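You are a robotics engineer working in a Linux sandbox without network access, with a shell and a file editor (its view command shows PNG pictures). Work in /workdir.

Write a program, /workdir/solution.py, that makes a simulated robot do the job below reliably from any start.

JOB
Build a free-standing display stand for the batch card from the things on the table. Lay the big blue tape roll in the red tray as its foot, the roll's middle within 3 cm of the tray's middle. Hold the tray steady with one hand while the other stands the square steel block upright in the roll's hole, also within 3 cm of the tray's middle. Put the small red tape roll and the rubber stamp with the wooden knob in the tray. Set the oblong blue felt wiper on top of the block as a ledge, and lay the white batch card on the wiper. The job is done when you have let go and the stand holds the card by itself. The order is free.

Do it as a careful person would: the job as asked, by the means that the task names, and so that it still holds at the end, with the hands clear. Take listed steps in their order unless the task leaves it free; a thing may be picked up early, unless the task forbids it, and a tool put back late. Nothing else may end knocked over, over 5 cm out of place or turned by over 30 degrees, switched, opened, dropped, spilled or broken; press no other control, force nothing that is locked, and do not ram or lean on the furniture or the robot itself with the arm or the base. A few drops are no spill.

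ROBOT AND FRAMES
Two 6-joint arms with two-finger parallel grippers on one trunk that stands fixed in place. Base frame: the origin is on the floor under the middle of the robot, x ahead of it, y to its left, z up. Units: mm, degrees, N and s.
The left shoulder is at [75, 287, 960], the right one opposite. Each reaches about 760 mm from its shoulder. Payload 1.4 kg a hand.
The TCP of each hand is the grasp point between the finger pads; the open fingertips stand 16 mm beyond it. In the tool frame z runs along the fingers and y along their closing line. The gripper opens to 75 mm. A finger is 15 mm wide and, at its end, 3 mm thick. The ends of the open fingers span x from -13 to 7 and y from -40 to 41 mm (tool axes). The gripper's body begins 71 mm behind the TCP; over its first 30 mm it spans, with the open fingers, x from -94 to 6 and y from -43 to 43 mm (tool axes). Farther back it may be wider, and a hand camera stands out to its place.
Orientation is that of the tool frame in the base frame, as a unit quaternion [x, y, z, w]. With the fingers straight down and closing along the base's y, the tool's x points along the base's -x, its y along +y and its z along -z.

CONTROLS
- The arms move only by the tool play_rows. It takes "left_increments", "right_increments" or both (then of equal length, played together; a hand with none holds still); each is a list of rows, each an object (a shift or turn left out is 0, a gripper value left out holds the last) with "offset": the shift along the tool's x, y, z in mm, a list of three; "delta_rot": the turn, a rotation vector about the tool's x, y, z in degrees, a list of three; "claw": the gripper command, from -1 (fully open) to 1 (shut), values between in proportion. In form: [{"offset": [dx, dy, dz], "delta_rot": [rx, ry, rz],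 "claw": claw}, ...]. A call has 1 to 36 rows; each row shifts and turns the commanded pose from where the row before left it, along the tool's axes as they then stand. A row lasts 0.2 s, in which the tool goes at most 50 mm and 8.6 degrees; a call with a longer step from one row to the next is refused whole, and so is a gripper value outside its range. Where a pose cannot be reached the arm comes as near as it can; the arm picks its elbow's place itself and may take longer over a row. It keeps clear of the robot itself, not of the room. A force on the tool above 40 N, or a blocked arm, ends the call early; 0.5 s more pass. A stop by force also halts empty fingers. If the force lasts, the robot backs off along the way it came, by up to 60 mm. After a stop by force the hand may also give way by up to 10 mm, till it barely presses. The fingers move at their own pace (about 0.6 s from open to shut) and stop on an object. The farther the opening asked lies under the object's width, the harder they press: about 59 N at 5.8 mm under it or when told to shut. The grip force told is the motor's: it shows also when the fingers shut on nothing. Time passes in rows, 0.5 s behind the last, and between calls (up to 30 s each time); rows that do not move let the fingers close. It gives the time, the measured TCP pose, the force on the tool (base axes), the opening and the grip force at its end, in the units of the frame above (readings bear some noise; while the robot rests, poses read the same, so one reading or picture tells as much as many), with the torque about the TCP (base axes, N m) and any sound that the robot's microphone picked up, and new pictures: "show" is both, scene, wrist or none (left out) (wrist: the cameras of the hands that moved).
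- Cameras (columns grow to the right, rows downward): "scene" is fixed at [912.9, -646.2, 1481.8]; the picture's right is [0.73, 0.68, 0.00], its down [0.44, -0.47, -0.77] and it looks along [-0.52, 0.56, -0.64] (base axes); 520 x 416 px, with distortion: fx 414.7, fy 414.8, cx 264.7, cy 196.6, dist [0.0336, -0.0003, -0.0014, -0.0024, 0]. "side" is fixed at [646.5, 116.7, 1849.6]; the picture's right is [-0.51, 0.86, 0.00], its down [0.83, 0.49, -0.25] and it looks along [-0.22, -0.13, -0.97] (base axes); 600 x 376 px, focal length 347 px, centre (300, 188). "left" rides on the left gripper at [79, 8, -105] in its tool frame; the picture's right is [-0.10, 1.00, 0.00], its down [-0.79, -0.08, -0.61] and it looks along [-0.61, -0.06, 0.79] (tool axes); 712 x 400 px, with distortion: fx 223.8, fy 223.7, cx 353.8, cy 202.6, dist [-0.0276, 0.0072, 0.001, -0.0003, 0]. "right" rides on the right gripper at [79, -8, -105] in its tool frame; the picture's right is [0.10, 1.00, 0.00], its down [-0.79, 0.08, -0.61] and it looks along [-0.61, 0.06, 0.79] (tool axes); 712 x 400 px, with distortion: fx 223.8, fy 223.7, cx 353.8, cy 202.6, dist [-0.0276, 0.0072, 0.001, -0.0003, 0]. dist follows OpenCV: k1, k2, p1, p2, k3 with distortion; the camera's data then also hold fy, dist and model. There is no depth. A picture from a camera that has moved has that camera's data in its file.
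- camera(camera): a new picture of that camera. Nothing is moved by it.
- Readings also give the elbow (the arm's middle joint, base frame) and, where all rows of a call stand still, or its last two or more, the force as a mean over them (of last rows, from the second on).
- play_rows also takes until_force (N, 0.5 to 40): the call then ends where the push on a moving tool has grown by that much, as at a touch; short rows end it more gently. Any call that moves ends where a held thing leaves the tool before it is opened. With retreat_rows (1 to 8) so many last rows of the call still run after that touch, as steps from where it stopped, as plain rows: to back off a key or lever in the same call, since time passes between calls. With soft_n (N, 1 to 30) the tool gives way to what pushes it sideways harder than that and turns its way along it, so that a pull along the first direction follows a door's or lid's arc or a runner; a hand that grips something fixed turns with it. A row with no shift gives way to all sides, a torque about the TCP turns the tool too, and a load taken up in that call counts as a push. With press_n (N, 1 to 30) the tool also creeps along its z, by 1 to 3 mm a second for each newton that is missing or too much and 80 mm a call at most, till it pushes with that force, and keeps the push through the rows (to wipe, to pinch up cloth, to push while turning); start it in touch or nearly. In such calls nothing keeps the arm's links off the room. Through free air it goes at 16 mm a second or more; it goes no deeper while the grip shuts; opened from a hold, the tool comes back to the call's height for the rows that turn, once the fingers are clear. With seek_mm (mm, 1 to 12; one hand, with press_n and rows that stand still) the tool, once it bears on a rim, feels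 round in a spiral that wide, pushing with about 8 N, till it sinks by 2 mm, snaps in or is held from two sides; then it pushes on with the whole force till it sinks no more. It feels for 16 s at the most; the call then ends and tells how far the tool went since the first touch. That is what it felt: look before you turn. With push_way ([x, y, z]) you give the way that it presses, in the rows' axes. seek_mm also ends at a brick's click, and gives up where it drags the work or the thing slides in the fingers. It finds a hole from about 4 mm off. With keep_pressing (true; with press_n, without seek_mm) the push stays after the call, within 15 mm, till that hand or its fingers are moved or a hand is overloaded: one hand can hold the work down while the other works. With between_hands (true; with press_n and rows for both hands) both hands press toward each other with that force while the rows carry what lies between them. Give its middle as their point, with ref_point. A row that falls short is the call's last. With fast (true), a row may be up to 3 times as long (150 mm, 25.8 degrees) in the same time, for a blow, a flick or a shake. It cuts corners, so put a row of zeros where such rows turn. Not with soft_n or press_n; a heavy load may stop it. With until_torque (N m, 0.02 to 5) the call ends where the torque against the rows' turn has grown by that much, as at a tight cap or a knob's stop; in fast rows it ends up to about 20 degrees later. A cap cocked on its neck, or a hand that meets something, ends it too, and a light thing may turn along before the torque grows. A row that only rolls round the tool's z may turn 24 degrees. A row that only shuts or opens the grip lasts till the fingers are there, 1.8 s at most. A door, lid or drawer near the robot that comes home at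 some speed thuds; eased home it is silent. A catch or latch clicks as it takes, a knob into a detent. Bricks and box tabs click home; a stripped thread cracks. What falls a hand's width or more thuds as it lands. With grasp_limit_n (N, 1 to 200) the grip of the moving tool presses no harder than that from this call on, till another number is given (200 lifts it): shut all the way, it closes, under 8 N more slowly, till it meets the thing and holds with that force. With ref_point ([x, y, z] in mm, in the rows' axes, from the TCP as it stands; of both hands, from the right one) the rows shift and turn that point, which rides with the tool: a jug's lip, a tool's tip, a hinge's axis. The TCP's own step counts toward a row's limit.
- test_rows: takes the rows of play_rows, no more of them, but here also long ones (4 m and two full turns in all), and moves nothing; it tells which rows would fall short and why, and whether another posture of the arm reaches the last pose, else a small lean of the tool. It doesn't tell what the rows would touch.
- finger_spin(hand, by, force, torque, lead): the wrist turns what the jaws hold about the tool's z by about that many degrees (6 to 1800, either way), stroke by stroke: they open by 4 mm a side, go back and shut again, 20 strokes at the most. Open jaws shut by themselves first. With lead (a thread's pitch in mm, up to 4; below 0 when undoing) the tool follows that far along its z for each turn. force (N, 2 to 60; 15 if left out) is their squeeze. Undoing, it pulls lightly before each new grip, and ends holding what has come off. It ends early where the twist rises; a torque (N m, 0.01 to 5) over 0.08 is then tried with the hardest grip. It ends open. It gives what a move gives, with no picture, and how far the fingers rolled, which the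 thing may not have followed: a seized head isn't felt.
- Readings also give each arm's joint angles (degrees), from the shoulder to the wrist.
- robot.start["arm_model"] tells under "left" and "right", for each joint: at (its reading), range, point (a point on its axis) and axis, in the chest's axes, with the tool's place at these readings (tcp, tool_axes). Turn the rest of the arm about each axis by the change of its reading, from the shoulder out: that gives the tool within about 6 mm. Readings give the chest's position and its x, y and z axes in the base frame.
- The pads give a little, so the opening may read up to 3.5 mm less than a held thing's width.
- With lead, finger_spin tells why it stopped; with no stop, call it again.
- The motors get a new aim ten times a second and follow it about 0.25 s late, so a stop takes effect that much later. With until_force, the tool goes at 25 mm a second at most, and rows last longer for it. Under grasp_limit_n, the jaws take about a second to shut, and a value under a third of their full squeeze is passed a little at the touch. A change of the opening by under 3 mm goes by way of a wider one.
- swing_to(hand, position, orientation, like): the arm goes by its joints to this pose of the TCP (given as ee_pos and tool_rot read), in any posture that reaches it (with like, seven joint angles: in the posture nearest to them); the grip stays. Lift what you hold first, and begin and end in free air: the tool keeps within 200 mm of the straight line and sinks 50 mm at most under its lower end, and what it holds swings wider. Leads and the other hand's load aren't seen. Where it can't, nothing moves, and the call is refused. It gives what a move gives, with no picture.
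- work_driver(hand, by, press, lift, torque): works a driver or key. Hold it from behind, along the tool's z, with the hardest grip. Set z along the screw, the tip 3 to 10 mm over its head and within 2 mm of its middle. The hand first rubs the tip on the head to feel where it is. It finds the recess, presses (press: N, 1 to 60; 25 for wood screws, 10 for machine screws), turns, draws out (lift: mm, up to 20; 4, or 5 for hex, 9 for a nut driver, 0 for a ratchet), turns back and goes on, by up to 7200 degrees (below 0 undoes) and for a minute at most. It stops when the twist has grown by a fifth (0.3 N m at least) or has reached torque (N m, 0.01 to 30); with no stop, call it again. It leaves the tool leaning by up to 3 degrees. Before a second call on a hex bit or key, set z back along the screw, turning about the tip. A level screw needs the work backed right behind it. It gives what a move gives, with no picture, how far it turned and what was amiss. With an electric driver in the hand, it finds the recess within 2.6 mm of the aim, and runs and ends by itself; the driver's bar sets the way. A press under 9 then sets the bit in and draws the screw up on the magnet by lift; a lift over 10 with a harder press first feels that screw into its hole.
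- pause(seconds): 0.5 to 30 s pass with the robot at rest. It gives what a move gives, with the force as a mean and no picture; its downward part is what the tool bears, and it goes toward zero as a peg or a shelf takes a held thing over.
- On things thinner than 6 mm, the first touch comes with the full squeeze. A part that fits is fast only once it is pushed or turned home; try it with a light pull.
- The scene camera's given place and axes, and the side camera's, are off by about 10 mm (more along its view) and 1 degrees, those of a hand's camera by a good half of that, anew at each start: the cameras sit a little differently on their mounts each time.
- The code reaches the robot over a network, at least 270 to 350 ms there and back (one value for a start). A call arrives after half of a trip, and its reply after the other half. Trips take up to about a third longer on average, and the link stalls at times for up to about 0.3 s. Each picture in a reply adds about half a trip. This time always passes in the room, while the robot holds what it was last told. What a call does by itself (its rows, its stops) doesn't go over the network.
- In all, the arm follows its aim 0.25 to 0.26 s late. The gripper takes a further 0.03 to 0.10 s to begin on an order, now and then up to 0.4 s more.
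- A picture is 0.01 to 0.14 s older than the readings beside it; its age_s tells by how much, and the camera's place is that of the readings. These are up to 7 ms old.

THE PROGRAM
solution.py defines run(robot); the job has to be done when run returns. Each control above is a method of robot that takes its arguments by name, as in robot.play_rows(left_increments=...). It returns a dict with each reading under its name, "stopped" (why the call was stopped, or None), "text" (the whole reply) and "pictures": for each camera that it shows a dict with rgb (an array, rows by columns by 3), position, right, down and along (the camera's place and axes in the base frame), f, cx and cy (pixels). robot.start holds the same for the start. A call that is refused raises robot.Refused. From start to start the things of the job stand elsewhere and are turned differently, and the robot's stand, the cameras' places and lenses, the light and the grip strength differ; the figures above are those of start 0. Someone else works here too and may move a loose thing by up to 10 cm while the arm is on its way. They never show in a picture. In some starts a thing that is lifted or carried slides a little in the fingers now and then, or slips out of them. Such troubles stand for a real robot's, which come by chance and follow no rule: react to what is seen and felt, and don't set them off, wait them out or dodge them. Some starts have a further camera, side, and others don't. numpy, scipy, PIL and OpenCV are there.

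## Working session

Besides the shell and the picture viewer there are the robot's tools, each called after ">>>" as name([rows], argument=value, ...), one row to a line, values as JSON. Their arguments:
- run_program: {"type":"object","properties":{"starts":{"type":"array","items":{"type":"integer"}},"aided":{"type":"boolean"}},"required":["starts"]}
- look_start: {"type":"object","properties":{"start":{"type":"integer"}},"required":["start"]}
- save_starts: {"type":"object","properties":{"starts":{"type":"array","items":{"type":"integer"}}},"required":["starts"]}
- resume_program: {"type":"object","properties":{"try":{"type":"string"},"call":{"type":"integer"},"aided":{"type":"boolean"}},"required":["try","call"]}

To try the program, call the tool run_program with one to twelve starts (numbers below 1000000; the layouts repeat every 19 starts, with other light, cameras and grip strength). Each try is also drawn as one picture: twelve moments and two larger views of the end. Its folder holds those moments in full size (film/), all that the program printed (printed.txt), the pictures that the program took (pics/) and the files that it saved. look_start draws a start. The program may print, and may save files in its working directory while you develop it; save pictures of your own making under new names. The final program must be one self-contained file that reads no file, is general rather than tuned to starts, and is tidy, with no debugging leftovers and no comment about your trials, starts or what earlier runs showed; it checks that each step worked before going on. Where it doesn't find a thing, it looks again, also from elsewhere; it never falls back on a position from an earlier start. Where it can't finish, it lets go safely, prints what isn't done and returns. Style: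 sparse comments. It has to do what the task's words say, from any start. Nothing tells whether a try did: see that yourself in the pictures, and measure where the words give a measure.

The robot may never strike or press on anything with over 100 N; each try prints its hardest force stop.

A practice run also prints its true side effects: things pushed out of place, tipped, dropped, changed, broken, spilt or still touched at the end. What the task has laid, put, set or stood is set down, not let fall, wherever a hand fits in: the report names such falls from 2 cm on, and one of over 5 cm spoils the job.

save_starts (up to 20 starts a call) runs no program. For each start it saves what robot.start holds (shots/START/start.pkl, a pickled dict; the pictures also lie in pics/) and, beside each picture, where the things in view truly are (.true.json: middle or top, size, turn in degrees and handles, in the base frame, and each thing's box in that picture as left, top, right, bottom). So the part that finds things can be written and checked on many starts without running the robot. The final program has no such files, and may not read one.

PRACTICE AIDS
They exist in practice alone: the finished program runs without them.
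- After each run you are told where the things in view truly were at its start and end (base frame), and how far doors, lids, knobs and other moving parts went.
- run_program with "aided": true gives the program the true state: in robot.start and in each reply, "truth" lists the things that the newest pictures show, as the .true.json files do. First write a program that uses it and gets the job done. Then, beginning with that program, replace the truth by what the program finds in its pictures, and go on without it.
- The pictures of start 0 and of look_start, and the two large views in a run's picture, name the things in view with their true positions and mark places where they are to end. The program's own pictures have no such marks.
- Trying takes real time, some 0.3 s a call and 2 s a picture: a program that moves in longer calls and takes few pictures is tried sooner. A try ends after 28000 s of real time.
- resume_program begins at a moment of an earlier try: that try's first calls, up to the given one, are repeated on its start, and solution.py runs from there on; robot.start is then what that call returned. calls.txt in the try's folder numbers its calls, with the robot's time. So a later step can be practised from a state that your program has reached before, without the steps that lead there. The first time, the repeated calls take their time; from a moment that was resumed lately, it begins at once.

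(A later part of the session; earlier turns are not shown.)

View /workdir/v/a.png

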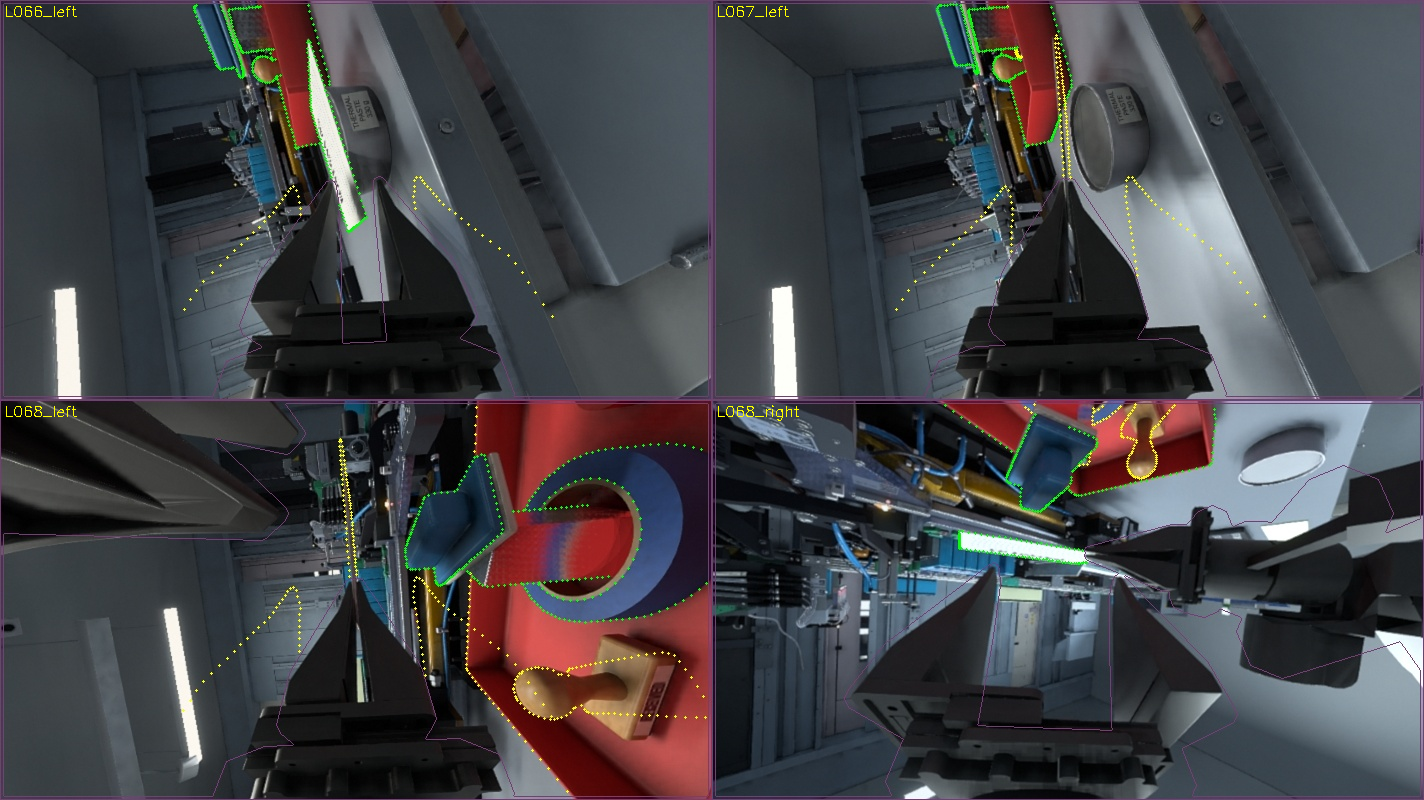

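```bash
cd /workdir && wc -l src/*.py && cat src/a_geometry.py
```

```text
  279 src/a_geometry.py
  460 src/b_vision.py
  130 src/c_arm.py
  202 src/d_plan.py
  262 src/e_job.py
 1333 total
"""Builds the display stand for the batch card. Units: mm, degrees, N."""
import contextlib
import itertools

import cv2
import numpy as np
from numpy.linalg import inv, norm, solve
from scipy.linalg import eigvalsh
from scipy.spatial import ConvexHull
from scipy.spatial.distance import cdist
from scipy.spatial.transform import Rotation

DEG = np.pi / 180
TABLE = 780.0
TRAY_FLOOR = 4.0
SIDE = {'left': 1, 'right': -1}
OTHER = {'left': 'right', 'right': 'left'}


# Poses are 4 x 4 matrices, or stacks of them.

def pose(twist):
    twist = np.asarray(twist, float)
    frame = np.zeros(twist.shape[:-1] + (4, 4))
    rotation = Rotation.from_rotvec(twist[..., :3].reshape(-1, 3) * DEG).as_matrix()
    frame[..., :3, :3] = rotation.reshape(twist.shape[:-1] + (3, 3))
    frame[..., :3, 3] = twist[..., 3:]
    frame[..., 3, 3] = 1
    return frame


def shift(x=0, y=0, z=0):
    return pose(np.stack(np.broadcast_arrays(0, 0, 0, x, y, z), -1))


def turn(x=0, y=0, z=0):
    return pose(np.stack(np.broadcast_arrays(x, y, z, 0, 0, 0), -1))


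def nudged(frame, twist):
    origin = frame[:3, 3]
    return shift(*origin) @ pose(twist) @ shift(*-origin) @ frame


def apply(frame, points):
    return points @ np.swapaxes(frame[..., :3, :3], -1, -2) + frame[..., None, :3, 3]


def step_between(a, b):
    step = inv(a) @ b
    return step[..., :3, 3], Rotation.from_matrix(step[..., :3, :3]).as_rotvec() / DEG


def apart(a, b):
    return tuple(norm(part, axis=-1) for part in step_between(a, b))


def unit(vectors):
    return vectors / (norm(vectors, axis=-1, keepdims=True) + 1e-12)


def grid(*axes):
    return [axis.ravel() for axis in np.meshgrid(*axes, indexing='ij')]


# The robot.

JOINT_AXES = (2, 1, 1, 1, 2, 0)
JOINT_LOW = np.array([-80, -60, 22, -88, -88, -118])
JOINT_HIGH = np.array([80, 115, 170, 88, 88, 118])
STIFFNESS = np.array([80, 80, 80, 10, 10, 10]) * 1000 * DEG
FINGER_OUTLINES = (
    [[9.6, -60.7, -66.1], [10.4, -59.8, -55.2], [9.5, -43.5, -13.7], [7.5, -40.1, 16],
     [6.7, -37.5, 16], [-6.9, -37.5, 14.3], [-53.6, -39, -45.6]],
    [[-41.5, 38.4, -33.6], [-7.7, 37.4, 12.9], [6.7, 37.5, 16], [7.5, 40.1, 16],
     [9.3, 44.1, -13.8], [9.3, 59.6, -50.8], [7.8, 60.6, -73.4]])


def read_pose(reply, hand):
    frame = shift(*reply[hand + '_ee_pos'])
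    frame[:3, :3] = Rotation.from_quat(reply[hand + '_tool_rot']).as_matrix()
    return frame


def read_joints(reply, hand):
    q, s = reply[hand + '_joint angles'], SIDE[hand]
    return np.array([-s * q[0], q[1], q[3], q[4], s * (q[5] - 90), -s * q[6]])


def links(hand, q):
    """The frames of the six joints, then the tool's."""
    q = np.moveaxis(np.asarray(q, float), -1, 0)
    steps = [shift(60, 300 * SIDE[hand], 960) @ turn(z=q[0]), shift(20) @ turn(y=q[1]),
             shift(z=264) @ turn(y=q[2] - 90), shift(245, 0, 60) @ turn(y=q[3]),
             shift(74) @ turn(z=q[4]), turn(x=q[5]), turn(y=90) @ shift(44, 0, 166.3)]
    return list(itertools.accumulate(steps, np.matmul))


def joints_for(hand, tool):
    """Joint angles for tool poses. Out of reach, the elbow comes out under its limit."""
    rotation = tool[..., :3, :3]
    wrist = tool[..., :3, 3] - rotation @ [44, 0, 166.3] - [60, 300 * SIDE[hand], 960]
    yaw = np.arctan2(wrist[..., 1], wrist[..., 0])
    out = np.stack([np.cos(yaw), np.sin(yaw), 0 * yaw], -1)
    across = np.einsum('...i,...ij->...j', np.cross([0, 0, 1], out), rotation)
    pitch = np.arctan2(-rotation[..., 2, 2], (out * rotation[..., 2]).sum(-1))
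    swing = np.arcsin(np.clip(across[..., 2], -1, 1))
    roll = np.arctan2(across[..., 0], across[..., 1])
    ahead = np.hypot(wrist[..., 0], wrist[..., 1]) - 20 - 74 * np.cos(pitch)
    above = wrist[..., 2] + 74 * np.sin(pitch)
    upper, fore = 264, np.hypot(245, 60)
    bend = np.arccos(np.clip((ahead**2 + above**2 - upper**2 - fore**2) / (2 * upper * fore), -1, 1))
    shoulder = np.arctan2(ahead, above) - np.arctan2(fore * np.sin(bend), upper + fore * np.cos(bend))
    elbow = bend + np.arctan2(60, 245)
    return np.stack([yaw, shoulder, elbow, pitch - shoulder - elbow + np.pi / 2, swing, roll], -1) / DEG


def joint_twists(frames, point):
    axes = np.stack([f[..., :3, k] for f, k in zip(frames, JOINT_AXES)], -2)
    levers = np.stack([point - f[..., :3, 3] for f in frames[:6]], -2)
    return np.concatenate([axes, np.cross(axes, levers) * DEG], -1)


def sag(hand, q):
    """How far the joints give for each newton that hangs in the hand."""
    frames = links(hand, q)
    return -joint_twists(frames, frames[-1][..., :3, 3])[..., 5] / DEG / STIFFNESS


def beads(start, end, count, radius):
    return np.c_[np.linspace(start, end, count), np.full(count, radius)]


def arm_pieces(hand, gap):
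    """The arm as groups of spheres (x, y, z, radius), each with its link's number."""
    pieces = []
    for s in (-1, 1):
        rows = [beads([8, s * (gap / 2 + 21), -52], [8, s * (gap / 2 + 21), -70], 2, 2)]
        for z in (14.5, 8, 1, -7, -15, -27, -41, -58):
            r = np.interp(z, [-55, -14, 16], [11.5, 3, 1.5])
            y = s * (gap / 2 + r)
            rows.append(beads([8 - r, y, z], [r - 7 - 0.76 * (14.5 - z), y, z], 3, r))
        pieces.append((6, np.vstack(rows)))
    return pieces + [
        (6, np.vstack([beads([-7, y, -86], [-79, y, -86], 4, 15) for y in (-30, -10, 10, 30)])),
        (6, np.vstack([beads([20, 0, -112], [56, 0, -112], 3, 10), [82, 8 * SIDE[hand], -109, 19]])),
        (6, beads([-44, 0, -130], [-44, 0, -166], 2, 45)),
        (3, beads([0, 0, 0], [74, 0, 55], 3, 42)),
        (2, beads([-15, 0, 40], [245, 0, 60], 6, 42)),
        (1, beads([0, 0, 60], [0, 0, 264], 4, 48))]


def placed(frame, spheres):
    centres = apply(frame, spheres[:, :3])
    return np.concatenate([centres, np.broadcast_to(spheres[:, 3:], centres.shape[:-1] + (1,))], -1)


# The things.

class Part:
    """An upright prism with rounded corners and rims; with a wall it is hollow."""

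    def __init__(self, length, width, low, high, corner=0, rims=(0, 0), wall=0, at=(0, 0), coloured=True):
        self.half = np.array([length, width, high - low]) / 2
        self.middle = np.array([*at, (low + high) / 2])
        self.corner, self.wall, self.coloured = corner, wall, coloured
        rings = [(corner - r + r * np.cos(a), s * (self.half[2] - r + r * np.sin(a)))
                 for s, r in zip((-1, 1), rims) for a in np.linspace(0, np.pi / 2, 5 if r > 8 else 3)]
        points = [[sx * (self.half[0] - corner + r * np.cos(a)), sy * (self.half[1] - corner + r * np.sin(a)), z]
                  for sx in (-1, 1) for sy in (-1, 1) for r, z in rings
                  for a in np.linspace(0, np.pi / 2, 3 + int(corner / 6))]
        self.hull = ConvexHull(np.unique(np.round(points, 6), axis=0) + self.middle)
        self.planes = np.unique(self.hull.equations.round(4), axis=0)

    def distance(self, points):
        x, y, z = np.moveaxis(np.abs(points - self.middle) - self.half, -1, 0)
        flat = self.outside(x + self.corner, y + self.corner) - self.corner
        if self.wall:
            flat = np.abs(flat + self.wall / 2) - self.wall / 2
        return self.outside(flat, z)

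    @staticmethod
    def outside(a, b):
        return np.sqrt(np.maximum(a, 0)**2 + np.maximum(b, 0)**2) + np.minimum(np.maximum(a, b), 0)

    def hides(self, eye, points):
        rays = points - eye
        slope = rays @ self.planes[:, :3].T + 1e-9
        crossing = -(self.planes[:, :3] @ eye + self.planes[:, 3] + 0.4) / slope
        enter = np.where(slope < 0, crossing, 0).max(1)
        leave = np.where(slope > 0, crossing, 1).min(1)
        hidden = enter < leave
        if self.wall:
            hidden &= (leave < 1) | (self.distance(eye + rays * enter[:, None]) < 0.5)
        return hidden

    def edges(self, spacing):
        """Rows of point, step along the edge, and the planes of the two faces that meet there."""
        rows, planes = [], self.hull.equations
        for i, (corners, neighbours) in enumerate(zip(self.hull.simplices, self.hull.neighbors)):
            for k, j in enumerate(neighbours):
                if j > i and planes[i, :3] @ planes[j, :3] < 0.9999:
                    a, b = self.hull.points[np.delete(corners, k)]
                    if (b - a) @ np.cross(planes[i, :3], planes[j, :3]) < 0:
                        a, b = b, a
                    rows += edge_rows(a, b, spacing, np.r_[planes[i], planes[j]])
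        return rows


def edge_rows(a, b, spacing, faces):
    count = max(1, round(norm(b - a) / spacing))
    return [np.r_[a + (b - a) * (k + 0.5) / count, (b - a) / count, faces] for k in range(count)]


def marking(line):
    line = np.asarray(line, float)
    return [row for a, b in zip(line, line[1:]) for row in edge_rows(a, b, 4, [0, 0, 0, 1, 0, 0, 0, -1])]


def core(radius, height):
    angles = np.linspace(2 * np.pi, 0, 49)
    return marking(np.c_[radius * np.cos(angles), radius * np.sin(angles), np.full(49, height)])


class Shape:
    def __init__(self, colour, parts, yaws=(0,), markings=(), spacing=4):
        self.colour, self.parts, self.yaws = colour, parts, yaws
        self.edges = np.array([row for p in parts if p.coloured for row in p.edges(spacing)] + list(markings))
        self.height = self.edges[:, 2].max()
        self.corners = np.array([point for p in parts for point in p.hull.points])
        points = np.array([row[:3] for p in parts for row in p.edges(spacing)]).reshape(-1, 3)
        points = points[np.argsort(-norm(points - [0, 0, self.height / 2], axis=1))]
        points = points[np.unique(np.floor(points / 14), axis=0, return_index=True)[1]]
        self.spheres = np.c_[points, np.ones(len(points))]

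    def resting(self, lean, level):
        """The pose with the middle over the origin and the lowest point at that level."""
        frame = turn(x=lean) @ shift(z=-self.height / 2)
        return shift(z=level - apply(frame, self.corners)[:, 2].min()) @ frame

    def outline(self, eyes, stride=1):
        """For each eye (in the shape's frame): its number, and the edge rows that it sees as outline."""
        edges = self.edges[::stride]
        first = eyes @ edges[:, 6:9].T + edges[:, 9] > 0
        second = eyes @ edges[:, 10:13].T + edges[:, 13] > 0
        eye, row = np.nonzero(first | second if self.colour == 'steel' else first != second)
        return eye, edges[row, :3], edges[row, 3:6] * np.where(first[eye, row], 1, -1)[:, None], edges[row, 6:9].any(1)


def fixture(x0, x1, y0, y1, low, high):
    return Part(x1 - x0, y1 - y0, low, high, at=((x0 + x1) / 2, (y0 + y1) / 2), coloured=False)


def finger_shape(hand):
    lines = [np.array(line)[::SIDE[hand]] * [1, SIDE[hand], 1] for line in FINGER_OUTLINES]
    return Shape('dark', [], markings=[row for line in lines for row in marking(line[::-1])])


SHAPES = {
    'tray': Shape('red', [Part(330, 200, 0, 50, 5, wall=4)], range(0, 180, 4), spacing=8),
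    'blue roll': Shape('blue', [Part(112, 112, 0, 25, 56, wall=18)], markings=core(41, 25)),
    'red roll': Shape('red', [Part(62, 62, 0, 19, 31, wall=13)], markings=core(20.5, 19)),
    'wiper': Shape('blue', [Part(100, 50, 9, 14, 3, (0, 2.5)), Part(78, 24, 13, 42, 5, (0, 4.5)),
                             Part(98, 48, 0, 9, coloured=False)], range(0, 180, 10)),
    'stamp': Shape('wood', [Part(62, 32, 6, 17, 3, (0, 2.5)), Part(15, 15, 16, 50, 7.5),
                            Part(21, 21, 37, 55, 10.5, (10, 0)), Part(32, 32, 46, 78, 16, (16, 16)),
                            Part(60, 30, 0, 6, coloured=False)], range(0, 180, 15)),
    # The machine on the bench is placed by its green button.
    'machine': Shape('green', [Part(22, 22, 48, 53, 11), fixture(-42, 35, -165, 85, 0, 44),
                               fixture(-45, 200, 193, 257, 75, 115), fixture(-20, 45, 650, 728, 55, 125),
                               fixture(42, 200, 613, 725, 0, 190), fixture(90, 300, -245, 1200, 0, 120),
                               fixture(-305, -105, -600, -277, 0, 85), fixture(-60, 300, -600, -245, 0, 250)]),
    'card': Shape('white', [Part(127, 76, 0, 1.6)], range(0, 180, 6)),
    'block': Shape('steel', [Part(40, 40, 0, 91)], range(0, 90, 15)),
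    'tub': Shape(None, [Part(86, 86, 0, 30, 43)]),
    'left fingers': finger_shape('left'),
    'right fingers': finger_shape('right'),
}
THINGS = ('tray', 'blue roll', 'red roll', 'wiper', 'stamp', 'machine', 'card', 'block')
```

```bash
cd /workdir && cat src/b_vision.py
```

```text
# Pictures.

HUES = {'red': (-23, -15, 8, 18), 'blue': (190, 200, 290, 335), 'wood': (0, 14, 39, 46), 'green': (95, 110, 160, 175)}


class View:
    def __init__(self, camera, picture):
        self.camera = camera
        self.image = np.asarray(picture['rgb'], np.float32)
        self.focal = np.array([picture['f'], picture.get('fy', picture['f'])])
        self.centre = np.array([picture['cx'], picture['cy']])
        self.distortion = picture.get('dist', np.zeros(5))
        self.pose = np.eye(4)
        self.free = np.pad(np.ones(np.array(self.image.shape[:2]) - 8, np.float32), 4)
        pixels = self.image[::4, ::4].reshape(-1, 3)
        low, high = pixels.min(1), pixels.max(1)
        grey = np.vstack([pixels[(low > 50) & (high < 240) & (low > 0.55 * high)], np.ones((50, 3))])
        self.white = 255 * np.median(grey / grey.mean(1, keepdims=True), 0)
        self.maps = {}

    def project(self, points):
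        x, y, z = np.moveaxis((points - self.pose[:3, 3]) @ self.pose[:3, :3], -1, 0)
        x, y = (np.where(z > 10, np.clip(v / np.maximum(z, 10), -2.5, 2.5), 2.5) for v in (x, y))
        k1, k2, p1, p2, k3 = self.distortion
        r = x * x + y * y
        gain = 1 + r * (k1 + r * (k2 + r * k3)) + 2 * (p1 * y + p2 * x)
        return np.stack([x * gain + p2 * r, y * gain + p1 * r], -1) * self.focal + self.centre

    def trace(self, points, steps):
        """Pixels, outward normals and lengths of pieces of outline."""
        pixels = self.project(points)
        along = (self.project(points + steps * 0.01) - pixels) * 100
        length = np.minimum(norm(along, axis=1), 8) * (sample(self.free, pixels) > 0.99)
        return pixels, unit(along[:, ::-1] * [-1, 1]), length

    def cover(self, spheres):
        spheres = spheres[(spheres[:, :3] - self.pose[:3, 3]) @ self.pose[:3, 2] > 15]
        if len(spheres):
            angles = np.arange(8) * np.pi / 4
            ring = np.c_[np.cos(angles), np.sin(angles)] @ self.pose[:3, :2].T
            pixels = self.project(spheres[:, None, :3] + (spheres[:, None, 3:] + 2) * ring)
            cv2.fillConvexPoly(self.free, cv2.convexHull(pixels.reshape(-1, 2).round().astype(np.int32)), 0)

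    def likeness(self, colour, rgb):
        hue, saturation, value = cv2.split(cv2.cvtColor((rgb / self.white).astype(np.float32), cv2.COLOR_RGB2HSV))
        if colour == 'dark':
            return ramp(value, 0.36, 0.26)
        if colour == 'white':
            return ramp(value, 0.5, 0.7) * ramp(saturation, 0.36, 0.26)
        a, b, c, d = HUES[colour]
        hue = (hue - a) % 360 + a
        return ramp(hue, a, b) * ramp(hue, d, c) * ramp(saturation, 0.24, 0.4) * ramp(value, 0.03, 0.09)

    def map(self, colour, blur=0):
        """How much each pixel looks like the colour; for steel, the direction of its edge (angle doubled)."""
        if (colour, blur) not in self.maps:
            if blur:
                result = cv2.GaussianBlur(self.map(colour), (0, 0), blur)
            elif colour == 'steel':
                smooth = cv2.GaussianBlur(self.image, (0, 0), 0.7)
                gx, gy = (cv2.Sobel(smooth, -1, *order, scale=1 / 8) for order in ((1, 0), (0, 1)))
                xx, yy, xy = (cv2.GaussianBlur(g.mean(2), (0, 0), 0.8) for g in (gx * gx, gy * gy, gx * gy))
                floor = 4 + 0.25 * cv2.GaussianBlur(xx + yy, (0, 0), 2.5)
                result = np.dstack([xx - yy, 2 * xy]) / (xx + yy + floor)[..., None]
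            else:
                result = self.likeness(colour, self.image)
            self.maps[colour, blur] = result
        return self.maps[colour, blur]

    def support(self, colour, pixels, normals, blur=0):
        """How much the picture looks like such a thing's outline there, up to 1."""
        step = normals * (1.5 + blur)
        if colour in HUES:
            return sample(self.map(colour, blur), pixels - step) - sample(self.map(colour, blur), pixels + step)
        field = sample(self.map('steel', blur), pixels)
        x, y = np.moveaxis(normals, -1, 0)
        along = field[..., 0] * (x * x - y * y) + field[..., 1] * 2 * x * y
        askew = np.abs(field[..., 1] * (x * x - y * y) - field[..., 0] * 2 * x * y)
        edge = np.maximum(along - 0.5 * askew, -0.25) * (1.35 + 0.3 * blur)
        return edge if colour == 'steel' else edge * sample(self.map(colour, blur), pixels - 1.5 * step)

    def nearest_edges(self, colour, pixels, normals, reach):
        """How far along each normal the outline lies, and where there is one."""
        offsets = np.arange(-reach - 3, reach + 3.1, 0.5)
        line = pixels[:, None] + normals[:, None] * offsets[:, None]
        sideways = (normals[:, ::-1] * [-1, 1])[:, None]
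        spread = (-1, 0, 1) if colour in HUES else (-2.4, -1.2, 0, 1.2, 2.4)
        profile = np.mean([sample(self.image, line + k * sideways) for k in spread], 0)
        change = norm(profile[:, 7:-5] - profile[:, 5:-7], axis=2)
        score = np.sqrt(change)
        if colour != 'steel':
            like = self.likeness(colour, profile)
            inside, outside = like[:, :-12] + like[:, 2:-10], like[:, 12:] + like[:, 10:-2]
            score *= np.maximum(inside - outside, 0) if colour in HUES else inside / 2
        peak = (change[:, 1:-1] >= change[:, 2:]) & (change[:, 1:-1] > change[:, :-2])
        score, offsets = score[:, 1:-1] * peak, offsets[7:-7]
        row, best = np.arange(len(score)), (score * np.exp(-0.5 * (offsets / reach)**2)).argmax(1)
        a, b, c = (change[row, best + k] for k in range(3))
        return offsets[best] + np.clip(0.25 * (c - a) / (np.abs(2 * b - a - c) + 1e-6), -0.3, 0.3), score[row, best] > 2


def ramp(values, zero, one):
    return np.clip((values - zero) / (one - zero), 0, 1)


def sample(image, pixels):
    flat = pixels.reshape(-1, 2).astype(np.float32)
    table = np.pad(flat, ((0, 256 - len(flat) % 256), (0, 0))).reshape(-1, 256, 2)
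    values = cv2.remap(image, table, None, cv2.INTER_LINEAR, borderMode=cv2.BORDER_REPLICATE)
    return values.reshape((-1,) + image.shape[2:])[:len(flat)].reshape(pixels.shape[:-1] + image.shape[2:])


class Fit:
    """A shape's outline laid on a picture, starting from a pose with a known spread."""

    def __init__(self, world, view, name, frame, spread):
        self.world, self.view, self.name, self.frame = world, view, name, frame
        self.colour = SHAPES[name].colour
        self.spread = spread + np.diag(MODEL_ERROR**2)
        self.twist = np.zeros(6)
        self.quality = self.weakest = self.surprise = 0.0
        self.in_view = self.outline()
        if self.in_view:
            self.refine(self.search())

    def outline(self):
        frame = nudged(self.frame, self.twist)
        points, self.pixels, self.normals, self.length, self.share = self.world.outline(self.view, self.name, frame)
        if len(points) < 10 or self.length.sum() < 20 or self.share < 0.15:
            return False
        levers = points - frame[:3, 3]
        moves = [np.cross(axis, levers) * DEG for axis in np.eye(3)] + list(np.eye(3))
        self.flow = np.stack([self.view.project(points + 0.01 * move) - self.pixels for move in moves], -1) * 100
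        self.slopes = np.einsum('ni,nij->nj', self.normals, self.flow)
        return True

    def search(self):
        root = np.linalg.cholesky(self.spread)
        play = np.sqrt(((self.slopes @ root)**2).sum(1).mean())
        draws = np.random.default_rng(0).normal(size=(1500, 6)) * np.linspace(0, 1, 1500)[:, None]**0.25
        scale, best = 1.5, np.zeros(6)
        while scale * play > 2.5:
            tries = best + scale * draws
            few = slice(None, None, 1 + len(self.pixels) // 70)
            pixels = self.pixels[few] + np.tensordot(tries @ root.T - self.twist, self.flow[few], (1, 2))
            support = self.view.support(self.colour, pixels, self.normals[few], min(int(scale * play / 7), 5))
            best = tries[np.argmax(np.average(support, 1, self.length[few]) - 0.003 * (tries**2).sum(1))]
            self.twist = root @ best
            if not self.outline():
                break
            scale *= 0.4
        return play

    def refine(self, play):
        stiffness = inv(self.spread)
        for reach in (10, 6, 4, 3, 3) if play > 6 and self.colour in HUES else (4, 3, 3):
            if not self.outline():
                return
            offsets, found = self.view.nearest_edges(self.colour, self.pixels, self.normals, reach)
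            aims = offsets + self.slopes @ self.twist
            trust = found * self.length / (2 + self.length.sum() / 150)
            for tolerance in (reach / 2, reach / 3, reach / 4):
                weights = trust / (1 + ((aims - self.slopes @ self.twist) / tolerance)**2)**2
                # Blur and glare may swell or shrink the whole outline.
                weighted = (self.slopes - weights @ self.slopes / (weights.sum() + 10)).T * weights
                self.information, self.evidence = weighted @ self.slopes, weighted @ aims
                self.twist = solve(stiffness + self.information, self.evidence)
        close = found & (np.abs(aims - self.slopes @ self.twist) < 1 + 0.5 * np.abs(self.flow[..., 3:]).max((1, 2)))
        support = self.view.support(self.colour, self.pixels + self.normals * offsets[:, None], self.normals)
        good, weighted = close * ramp(support, 0.1, 0.4), self.normals.T * self.length
        self.quality = np.average(good, weights=self.length)
        # The quality of the edges that run in the least supported direction.
        self.weakest = eigvalsh(weighted * good @ self.normals + 0.9 * np.eye(2), weighted @ self.normals + 2 * np.eye(2))[0]
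        self.surprise = self.twist @ stiffness @ self.twist


# What is known of the room.

MODEL_ERROR = np.array([0.2, 0.2, 0.2, 0.5, 0.5, 0.5])
ON_TABLE = np.array([0, 0, 0.8, 1, 1, 0])
FALLEN = np.array([0.8, 0.8, 0.8, 1, 1, 0.6])
IN_HAND = np.array([0.6, 1, 0.6, 0.6, 0.3, 0.6])
JOINT_PLAY = np.array([0.25, 0.2, 0.25, 0.35, 0.35, 0.35])
BENCH = (330, 800, -680, 600)
CONVINCING = 0.15
FALLEN_RESTS = ((0, 0), (0, 25), (25, 0), (54, 0), (68, 0), (90, 0), (90, 25))


def freedom(name, fallen):
    return FALLEN if fallen else ON_TABLE * [1, 1, len(SHAPES[name].yaws) > 1, 1, 1, 1]


class World:
    """A Kalman filter over the things' poses and the errors of the cameras and arms."""

    def __init__(self, start):
        self.value, self.parent, self.slot, self.last = {}, {}, {}, {}
        self.covariance = np.zeros((0, 0))
        self.joints = {hand: read_joints(start, hand) for hand in SIDE}
        self.gap = {hand: start[hand + '_finger_gap'] for hand in SIDE}
        self.load = dict.fromkeys(SIDE, 0.0)
        self.mount = {hand: inv(read_pose(start, hand)) @ camera_pose(start['pictures'][hand]) for hand in SIDE}
        self.views, self.seen, self.missed, self.fallen = [], set(), set(), set()
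        for hand in SIDE:
            self.add_arm(hand)
            self.put(hand + ' camera', self.mount[hand], [0.35, 0.35, 0.35, 5, 3, 5], hand)
            self.put(hand + ' fingers', np.eye(4), np.zeros(6), hand)

    def add_arm(self, hand):
        self.put(hand + ' base', shift(300, 300 * SIDE[hand], 960), [0.3, 0.3, 0.3, 8, 8, 8])
        self.put(hand + ' offsets', np.zeros(6), [0.6, 1, 1.7, 3, 1.5, 2.3])
        self.put(hand + ' play', np.zeros(6), JOINT_PLAY)
        self.put(hand + ' give', np.zeros(6), np.full(6, 0.15))
        self.put(hand, np.eye(4), [0.2, 0.2, 0.2, 5, 5, 5], hand + ' wrist')
        # The joints' offsets turn the hand much more than they shift it.
        frames = links(hand, [0, 30, 80, 50, 0, 0])
        mix = np.eye(len(self.covariance))
        mix[self.slot[hand + ' base'], self.slot[hand + ' offsets']][3:] = -joint_twists(frames, frames[-1][:3, 3]).T[3:]
        self.covariance = mix @ self.covariance @ mix.T

    def put(self, name, value, sigma, parent=None):
        if name not in self.slot:
            self.slot[name] = slice(len(self.covariance), len(self.covariance) + 6)
            self.covariance = np.pad(self.covariance, (0, 6))
        self.value[name], self.parent[name] = value, parent
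        self.covariance[self.slot[name]] = self.covariance[:, self.slot[name]] = 0
        self.loosen(name, sigma)
        self.frames = {}

    def loosen(self, name, sigma):
        self.covariance[self.slot[name], self.slot[name]] += np.diag(np.square(sigma))

    def freedom(self, name):
        return IN_HAND if self.parent.get(name) else freedom(name, name in self.fallen)

    def forget(self, name):
        self.last[name] = self.frame(name)
        del self.value[name], self.parent[name]
        self.frames = {}

    def solids(self):
        return [name for name in SHAPES if name in self.value and SHAPES[name].parts]

    def distance(self, points, names):
        nearest = np.full(points.shape[:-1], 999.0)
        for name in names:
            local = apply(inv(self.frame(name)), points)
            for part in SHAPES[name].parts:
                nearest = np.minimum(nearest, part.distance(local))
        return nearest

    def in_tray(self, points):
        return (np.abs(apply(inv(self.frame('tray')), points)) < SHAPES['tray'].parts[0].half)[..., :2].all(-1)

    def joint_errors(self, hand, q):
        give = self.value[hand + ' give'] * sag(hand, q) * self.load[hand] if self.load[hand] else 0
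        return self.value[hand + ' offsets'] + self.value[hand + ' play'] + give

    def base(self, hand):
        return self.value[hand + ' base'] @ shift(-300, -300 * SIDE[hand], -960)

    def links(self, hand, q):
        """Where the links and the tool truly are when the joints read q."""
        frames = [self.base(hand) @ frame for frame in links(hand, q + self.joint_errors(hand, q))]
        return frames[:6] + [frames[6] @ self.value[hand]]

    def joints_for(self, hand, tool):
        q = joints_for(hand, inv(self.base(hand)) @ tool @ inv(self.value[hand]))
        return q - self.joint_errors(hand, q)

    def spheres(self, hand, frames=None, gap=None):
        frames = frames or self.links(hand, self.joints[hand])
        return [placed(frames[link], group) for link, group in arm_pieces(hand, gap or self.gap[hand])]

    def frame(self, name):
        if name is None:
            return np.eye(4)
        if name not in self.frames:
            self.frames[name] = (self.links(name, self.joints[name])[6] if name in SIDE
                                 else self.frame(self.parent[name]) @ self.value[name])
        return self.frames[name]

    def jacobian(self, name, point):
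        """How a frame turns, and shifts at the point, with each number of the state."""
        result = np.zeros((6, len(self.covariance)))
        while name:
            frame = self.frame(name)
            axes = frame[:3, :3] @ self.value[name][:3, :3].T
            result[:, self.slot[name]] = np.block([[axes, 0 * axes],
                                                   [np.cross(axes.T, point - frame[:3, 3]).T * DEG, axes]])
            if name in SIDE:
                twists = joint_twists(self.links(name, self.joints[name]), point).T
                result[:, self.slot[name + ' offsets']] = result[:, self.slot[name + ' play']] = twists
                result[:, self.slot[name + ' give']] = twists * sag(name, self.joints[name]) * self.load[name]
            name = name + ' base' if name in SIDE else self.parent[name]
        return result

    def sense(self, reply):
        for hand in SIDE:
            self.gap[hand] = reply[hand + '_finger_gap']
            self.track(hand, read_pose(reply, hand))

    def track(self, hand, tool):
        q, play = joints_for(hand, tool), hand + ' play'
        kept = np.exp(-np.abs(q - self.joints[hand]).max() / 25)
        self.value[play] = self.value[play] * kept
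        self.covariance[self.slot[play]] *= kept
        self.covariance[:, self.slot[play]] *= kept
        self.loosen(play, JOINT_PLAY * np.sqrt(1 - kept**2))
        self.joints[hand], self.frames = q, {}

    def outline(self, view, name, frame):
        shape, eye = SHAPES[name], view.pose[None, :3, 3]
        _, points, steps, rim = shape.outline(apply(inv(frame), eye))
        points, sizes = apply(frame, points), norm(steps, axis=1)
        pixels, normals, length = view.trace(points, steps @ frame[:3, :3].T)
        shown = length > 0
        behind = points + unit(points - eye) * 300 * rim[:, None]
        for other in {name, *self.solids()} if shape.parts and shown.any() else ():
            back = inv(frame if other == name else self.frame(other))
            ends = apply(back, behind if SHAPES[other].colour == shape.colour else points)
            for part in SHAPES[other].parts[:1 if other == name == 'machine' else None]:
                if part.coloured or other != name:
                    shown &= ~part.hides(apply(back, eye)[0], ends)
        return points[shown], pixels[shown], normals[shown], length[shown], sizes[shown].sum() / (sizes.sum() + 1e-9)

    def observe(self, view, name):
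        camera, frame = view.camera + ' camera', self.frame(name)
        view.pose = self.frame(camera)
        relative = self.jacobian(name, frame[:3, 3]) - self.jacobian(camera, frame[:3, 3])
        fit = Fit(self, view, name, frame, relative @ self.covariance @ relative.T)
        if not fit.in_view:
            return
        if name in THINGS and (fit.quality < 0.7 or fit.surprise > 20):
            sigma = 12 * self.freedom(name)
            slack = relative[:, self.slot[name]] * sigma
            moved = Fit(self, view, name, frame, fit.spread + slack @ slack.T)
            clear = moved.share > 0.35 and moved.length.sum() > (60 if fit.colour in HUES else 200)
            better = moved.quality > fit.quality + (0.2 if fit.surprise < 20 else -0.05)
            if clear and better and moved.quality > 0.65 and moved.surprise < 20:
                self.loosen(name, sigma)
                fit = moved
        if fit.quality > 0.5 and fit.surprise < 30:
            self.absorb(relative, fit)
            view.pose = self.frame(camera)
            self.seen.add((name, view.camera))
        elif fit.share > 0.4 and (fit.quality < 0.4 or fit.surprise > 30):
            self.missed.add(name)
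        return fit

    def absorb(self, relative, fit):
        cross = self.covariance @ relative.T
        gain = cross @ inv(np.eye(6) + fit.information @ (relative @ cross + np.diag(MODEL_ERROR**2)))
        change = gain @ fit.evidence
        self.covariance -= gain @ fit.information @ cross.T
        self.covariance = (self.covariance + self.covariance.T) / 2
        for name, value in self.value.items():
            step = change[self.slot[name]]
            self.value[name] = value + step if value.ndim == 1 else nudged(value, step)
        self.frames = {}

    def look(self, pictures):
        self.seen, self.missed = set(), set()
        self.views = [View(camera, picture) for camera, picture in pictures.items()]
        for hand in SIDE.keys() & pictures.keys():
            self.track(hand, camera_pose(pictures[hand]) @ inv(self.mount[hand]))
        known = [name for name in THINGS if name in self.value]
        for name in known:
            self.loosen(name, self.freedom(name) * (1 if self.parent[name] in SIDE else 0.3))
        for view in self.views:
            if view.camera + ' camera' not in self.value:
                self.put(view.camera + ' camera', camera_pose(pictures[view.camera]), [0.7, 0.7, 0.7, 9, 9, 10])
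            if self.gap.get(view.camera, 0) > 74:
                self.observe(view, view.camera + ' fingers')
            view.pose = self.frame(view.camera + ' camera')
            for hand in SIDE:
                for group in self.spheres(hand)[:3 if hand == view.camera else None]:
                    view.cover(group)
            for name in known:
                self.observe(view, name)

    def candidates(self, name, views, rest, region):
        """The poses in the region at which the views look most like the thing."""
        shape = SHAPES[name]
        yaws = shape.yaws if rest[2, 2] > 0.99 else range(0, 360, 12)
        x, y = grid(np.arange(*region[:2], 5.0), np.arange(*region[2:], 5.0))
        spots = np.c_[x, y, np.full(len(x), TABLE)]
        if name != 'tray' and 'tray' in self.value:
            spots[:, 2] += TRAY_FLOOR * self.in_tray(spots)
        middle = apply(rest, np.array([[0, 0, shape.height / 2]]))
        spots = spots[self.distance(spots + middle, set(self.solids()) - {name}) > 8]
        if shape.colour != 'steel':
            probes = shape.edges[::len(shape.edges) // 16, :3]
            like = sum(weight * sample(v.map(shape.colour, 1) * v.free,
                                       v.project(apply(rest, probes * [size, size, 1]) + spots[:, None])).mean(1)
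                       for v in views for size, weight in ((0.7, 1), (1.8, -0.8 * (shape.colour in HUES))))
            spots = spots[np.argsort(-like)[:1500 if shape.colour in HUES else 8000]]
        scores = np.zeros((len(yaws), len(spots)))
        for view in views:
            near = np.nonzero(np.abs(view.project(spots + rest[:3, 3]) / view.centre - 1).max(1) < 1.2)[0]
            for k, yaw in enumerate(yaws):
                frame = turn(z=yaw) @ rest
                which, points, steps, _ = shape.outline(apply(inv(frame), view.pose[:3, 3] - spots[near]), 3)
                pixels, normals, length = view.trace(apply(frame, points) + spots[near][which], steps @ frame[:3, :3].T)
                support = view.support(shape.colour, pixels, normals, 1)
                scores[k, near] += (np.bincount(which, support * length, len(near))
                                    / (np.bincount(which, length, len(near)) + 15))
        best, found = scores.max(0), []
        for _ in range(6):
            i = best.argmax()
            found.append(shift(*spots[i]) @ turn(z=yaws[scores[:, i].argmax()]) @ rest)
            best[norm(spots - spots[i], axis=1) < 20] = -np.inf
        return found

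    def judge(self, name, views, frame, doubt):
        """How strongly the views speak for the thing being about there, and its best pose."""
        spread = np.diag(np.square(np.maximum(doubt, [0, 0, 0, 0, 0, doubt[3] / 2]) + 0.3))
        fits = [fit for fit in (Fit(self, view, name, frame, spread) for view in views) if fit.in_view]
        vote = sum((fit.weakest - 0.35) * fit.share * min(fit.length.sum() / 100, 2)**0.5 for fit in fits)
        good = [fit for fit in fits if fit.quality > 0.45]
        twist = solve(sum((fit.information for fit in good), inv(spread)), sum((fit.evidence for fit in good), np.zeros(6)))
        return vote, nudged(frame, twist * (doubt > 0))

    def find(self, name, views):
        """Searches the views for the thing, unless they show it where it is known to be."""
        known = None
        if name in self.value:
            known = self.judge(name, views, self.frame(name), 2 * self.freedom(name))[0]
            if known > CONVINCING:
                return
            self.last[name] = self.frame(name)
        searches = [((0, SHAPES['tub'].height * (name == 'card')), BENCH, False)]
        if name in self.last:
            region = np.repeat(self.last[name][:2, 3], 2) + [-150, 150, -150, 150]
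            searches += [(rest, region, True) for rest in FALLEN_RESTS]
        found = []
        for rest, region, fallen in searches:
            for frame in self.candidates(name, views, SHAPES[name].resting(*rest), region):
                for doubt in [4, 1] if fallen else [6 if self.solids() else 18]:
                    vote, frame = self.judge(name, views, frame, doubt * freedom(name, fallen))
                found.append((vote * (0.85 if fallen else 1), frame, fallen))
        vote, frame, fallen = max(found, key=lambda result: result[0])
        if vote > CONVINCING * (1 if known is None else 2):
            self.lay(name, frame, 10, fallen)
            for view in self.views:
                self.observe(view, name)
        elif known is not None and known < -2 * CONVINCING:
            self.forget(name)

    def lay(self, name, frame, doubt, fallen=False):
        self.put(name, frame, doubt * freedom(name, fallen))
        self.fallen = self.fallen | {name} if fallen else self.fallen - {name}


def camera_pose(picture):
    frame = shift(*picture['position'])
    frame[:3, :3] = Rotation.from_matrix(np.array([picture[k] for k in ('right', 'down', 'along')]).T).as_matrix()
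    return frame
```

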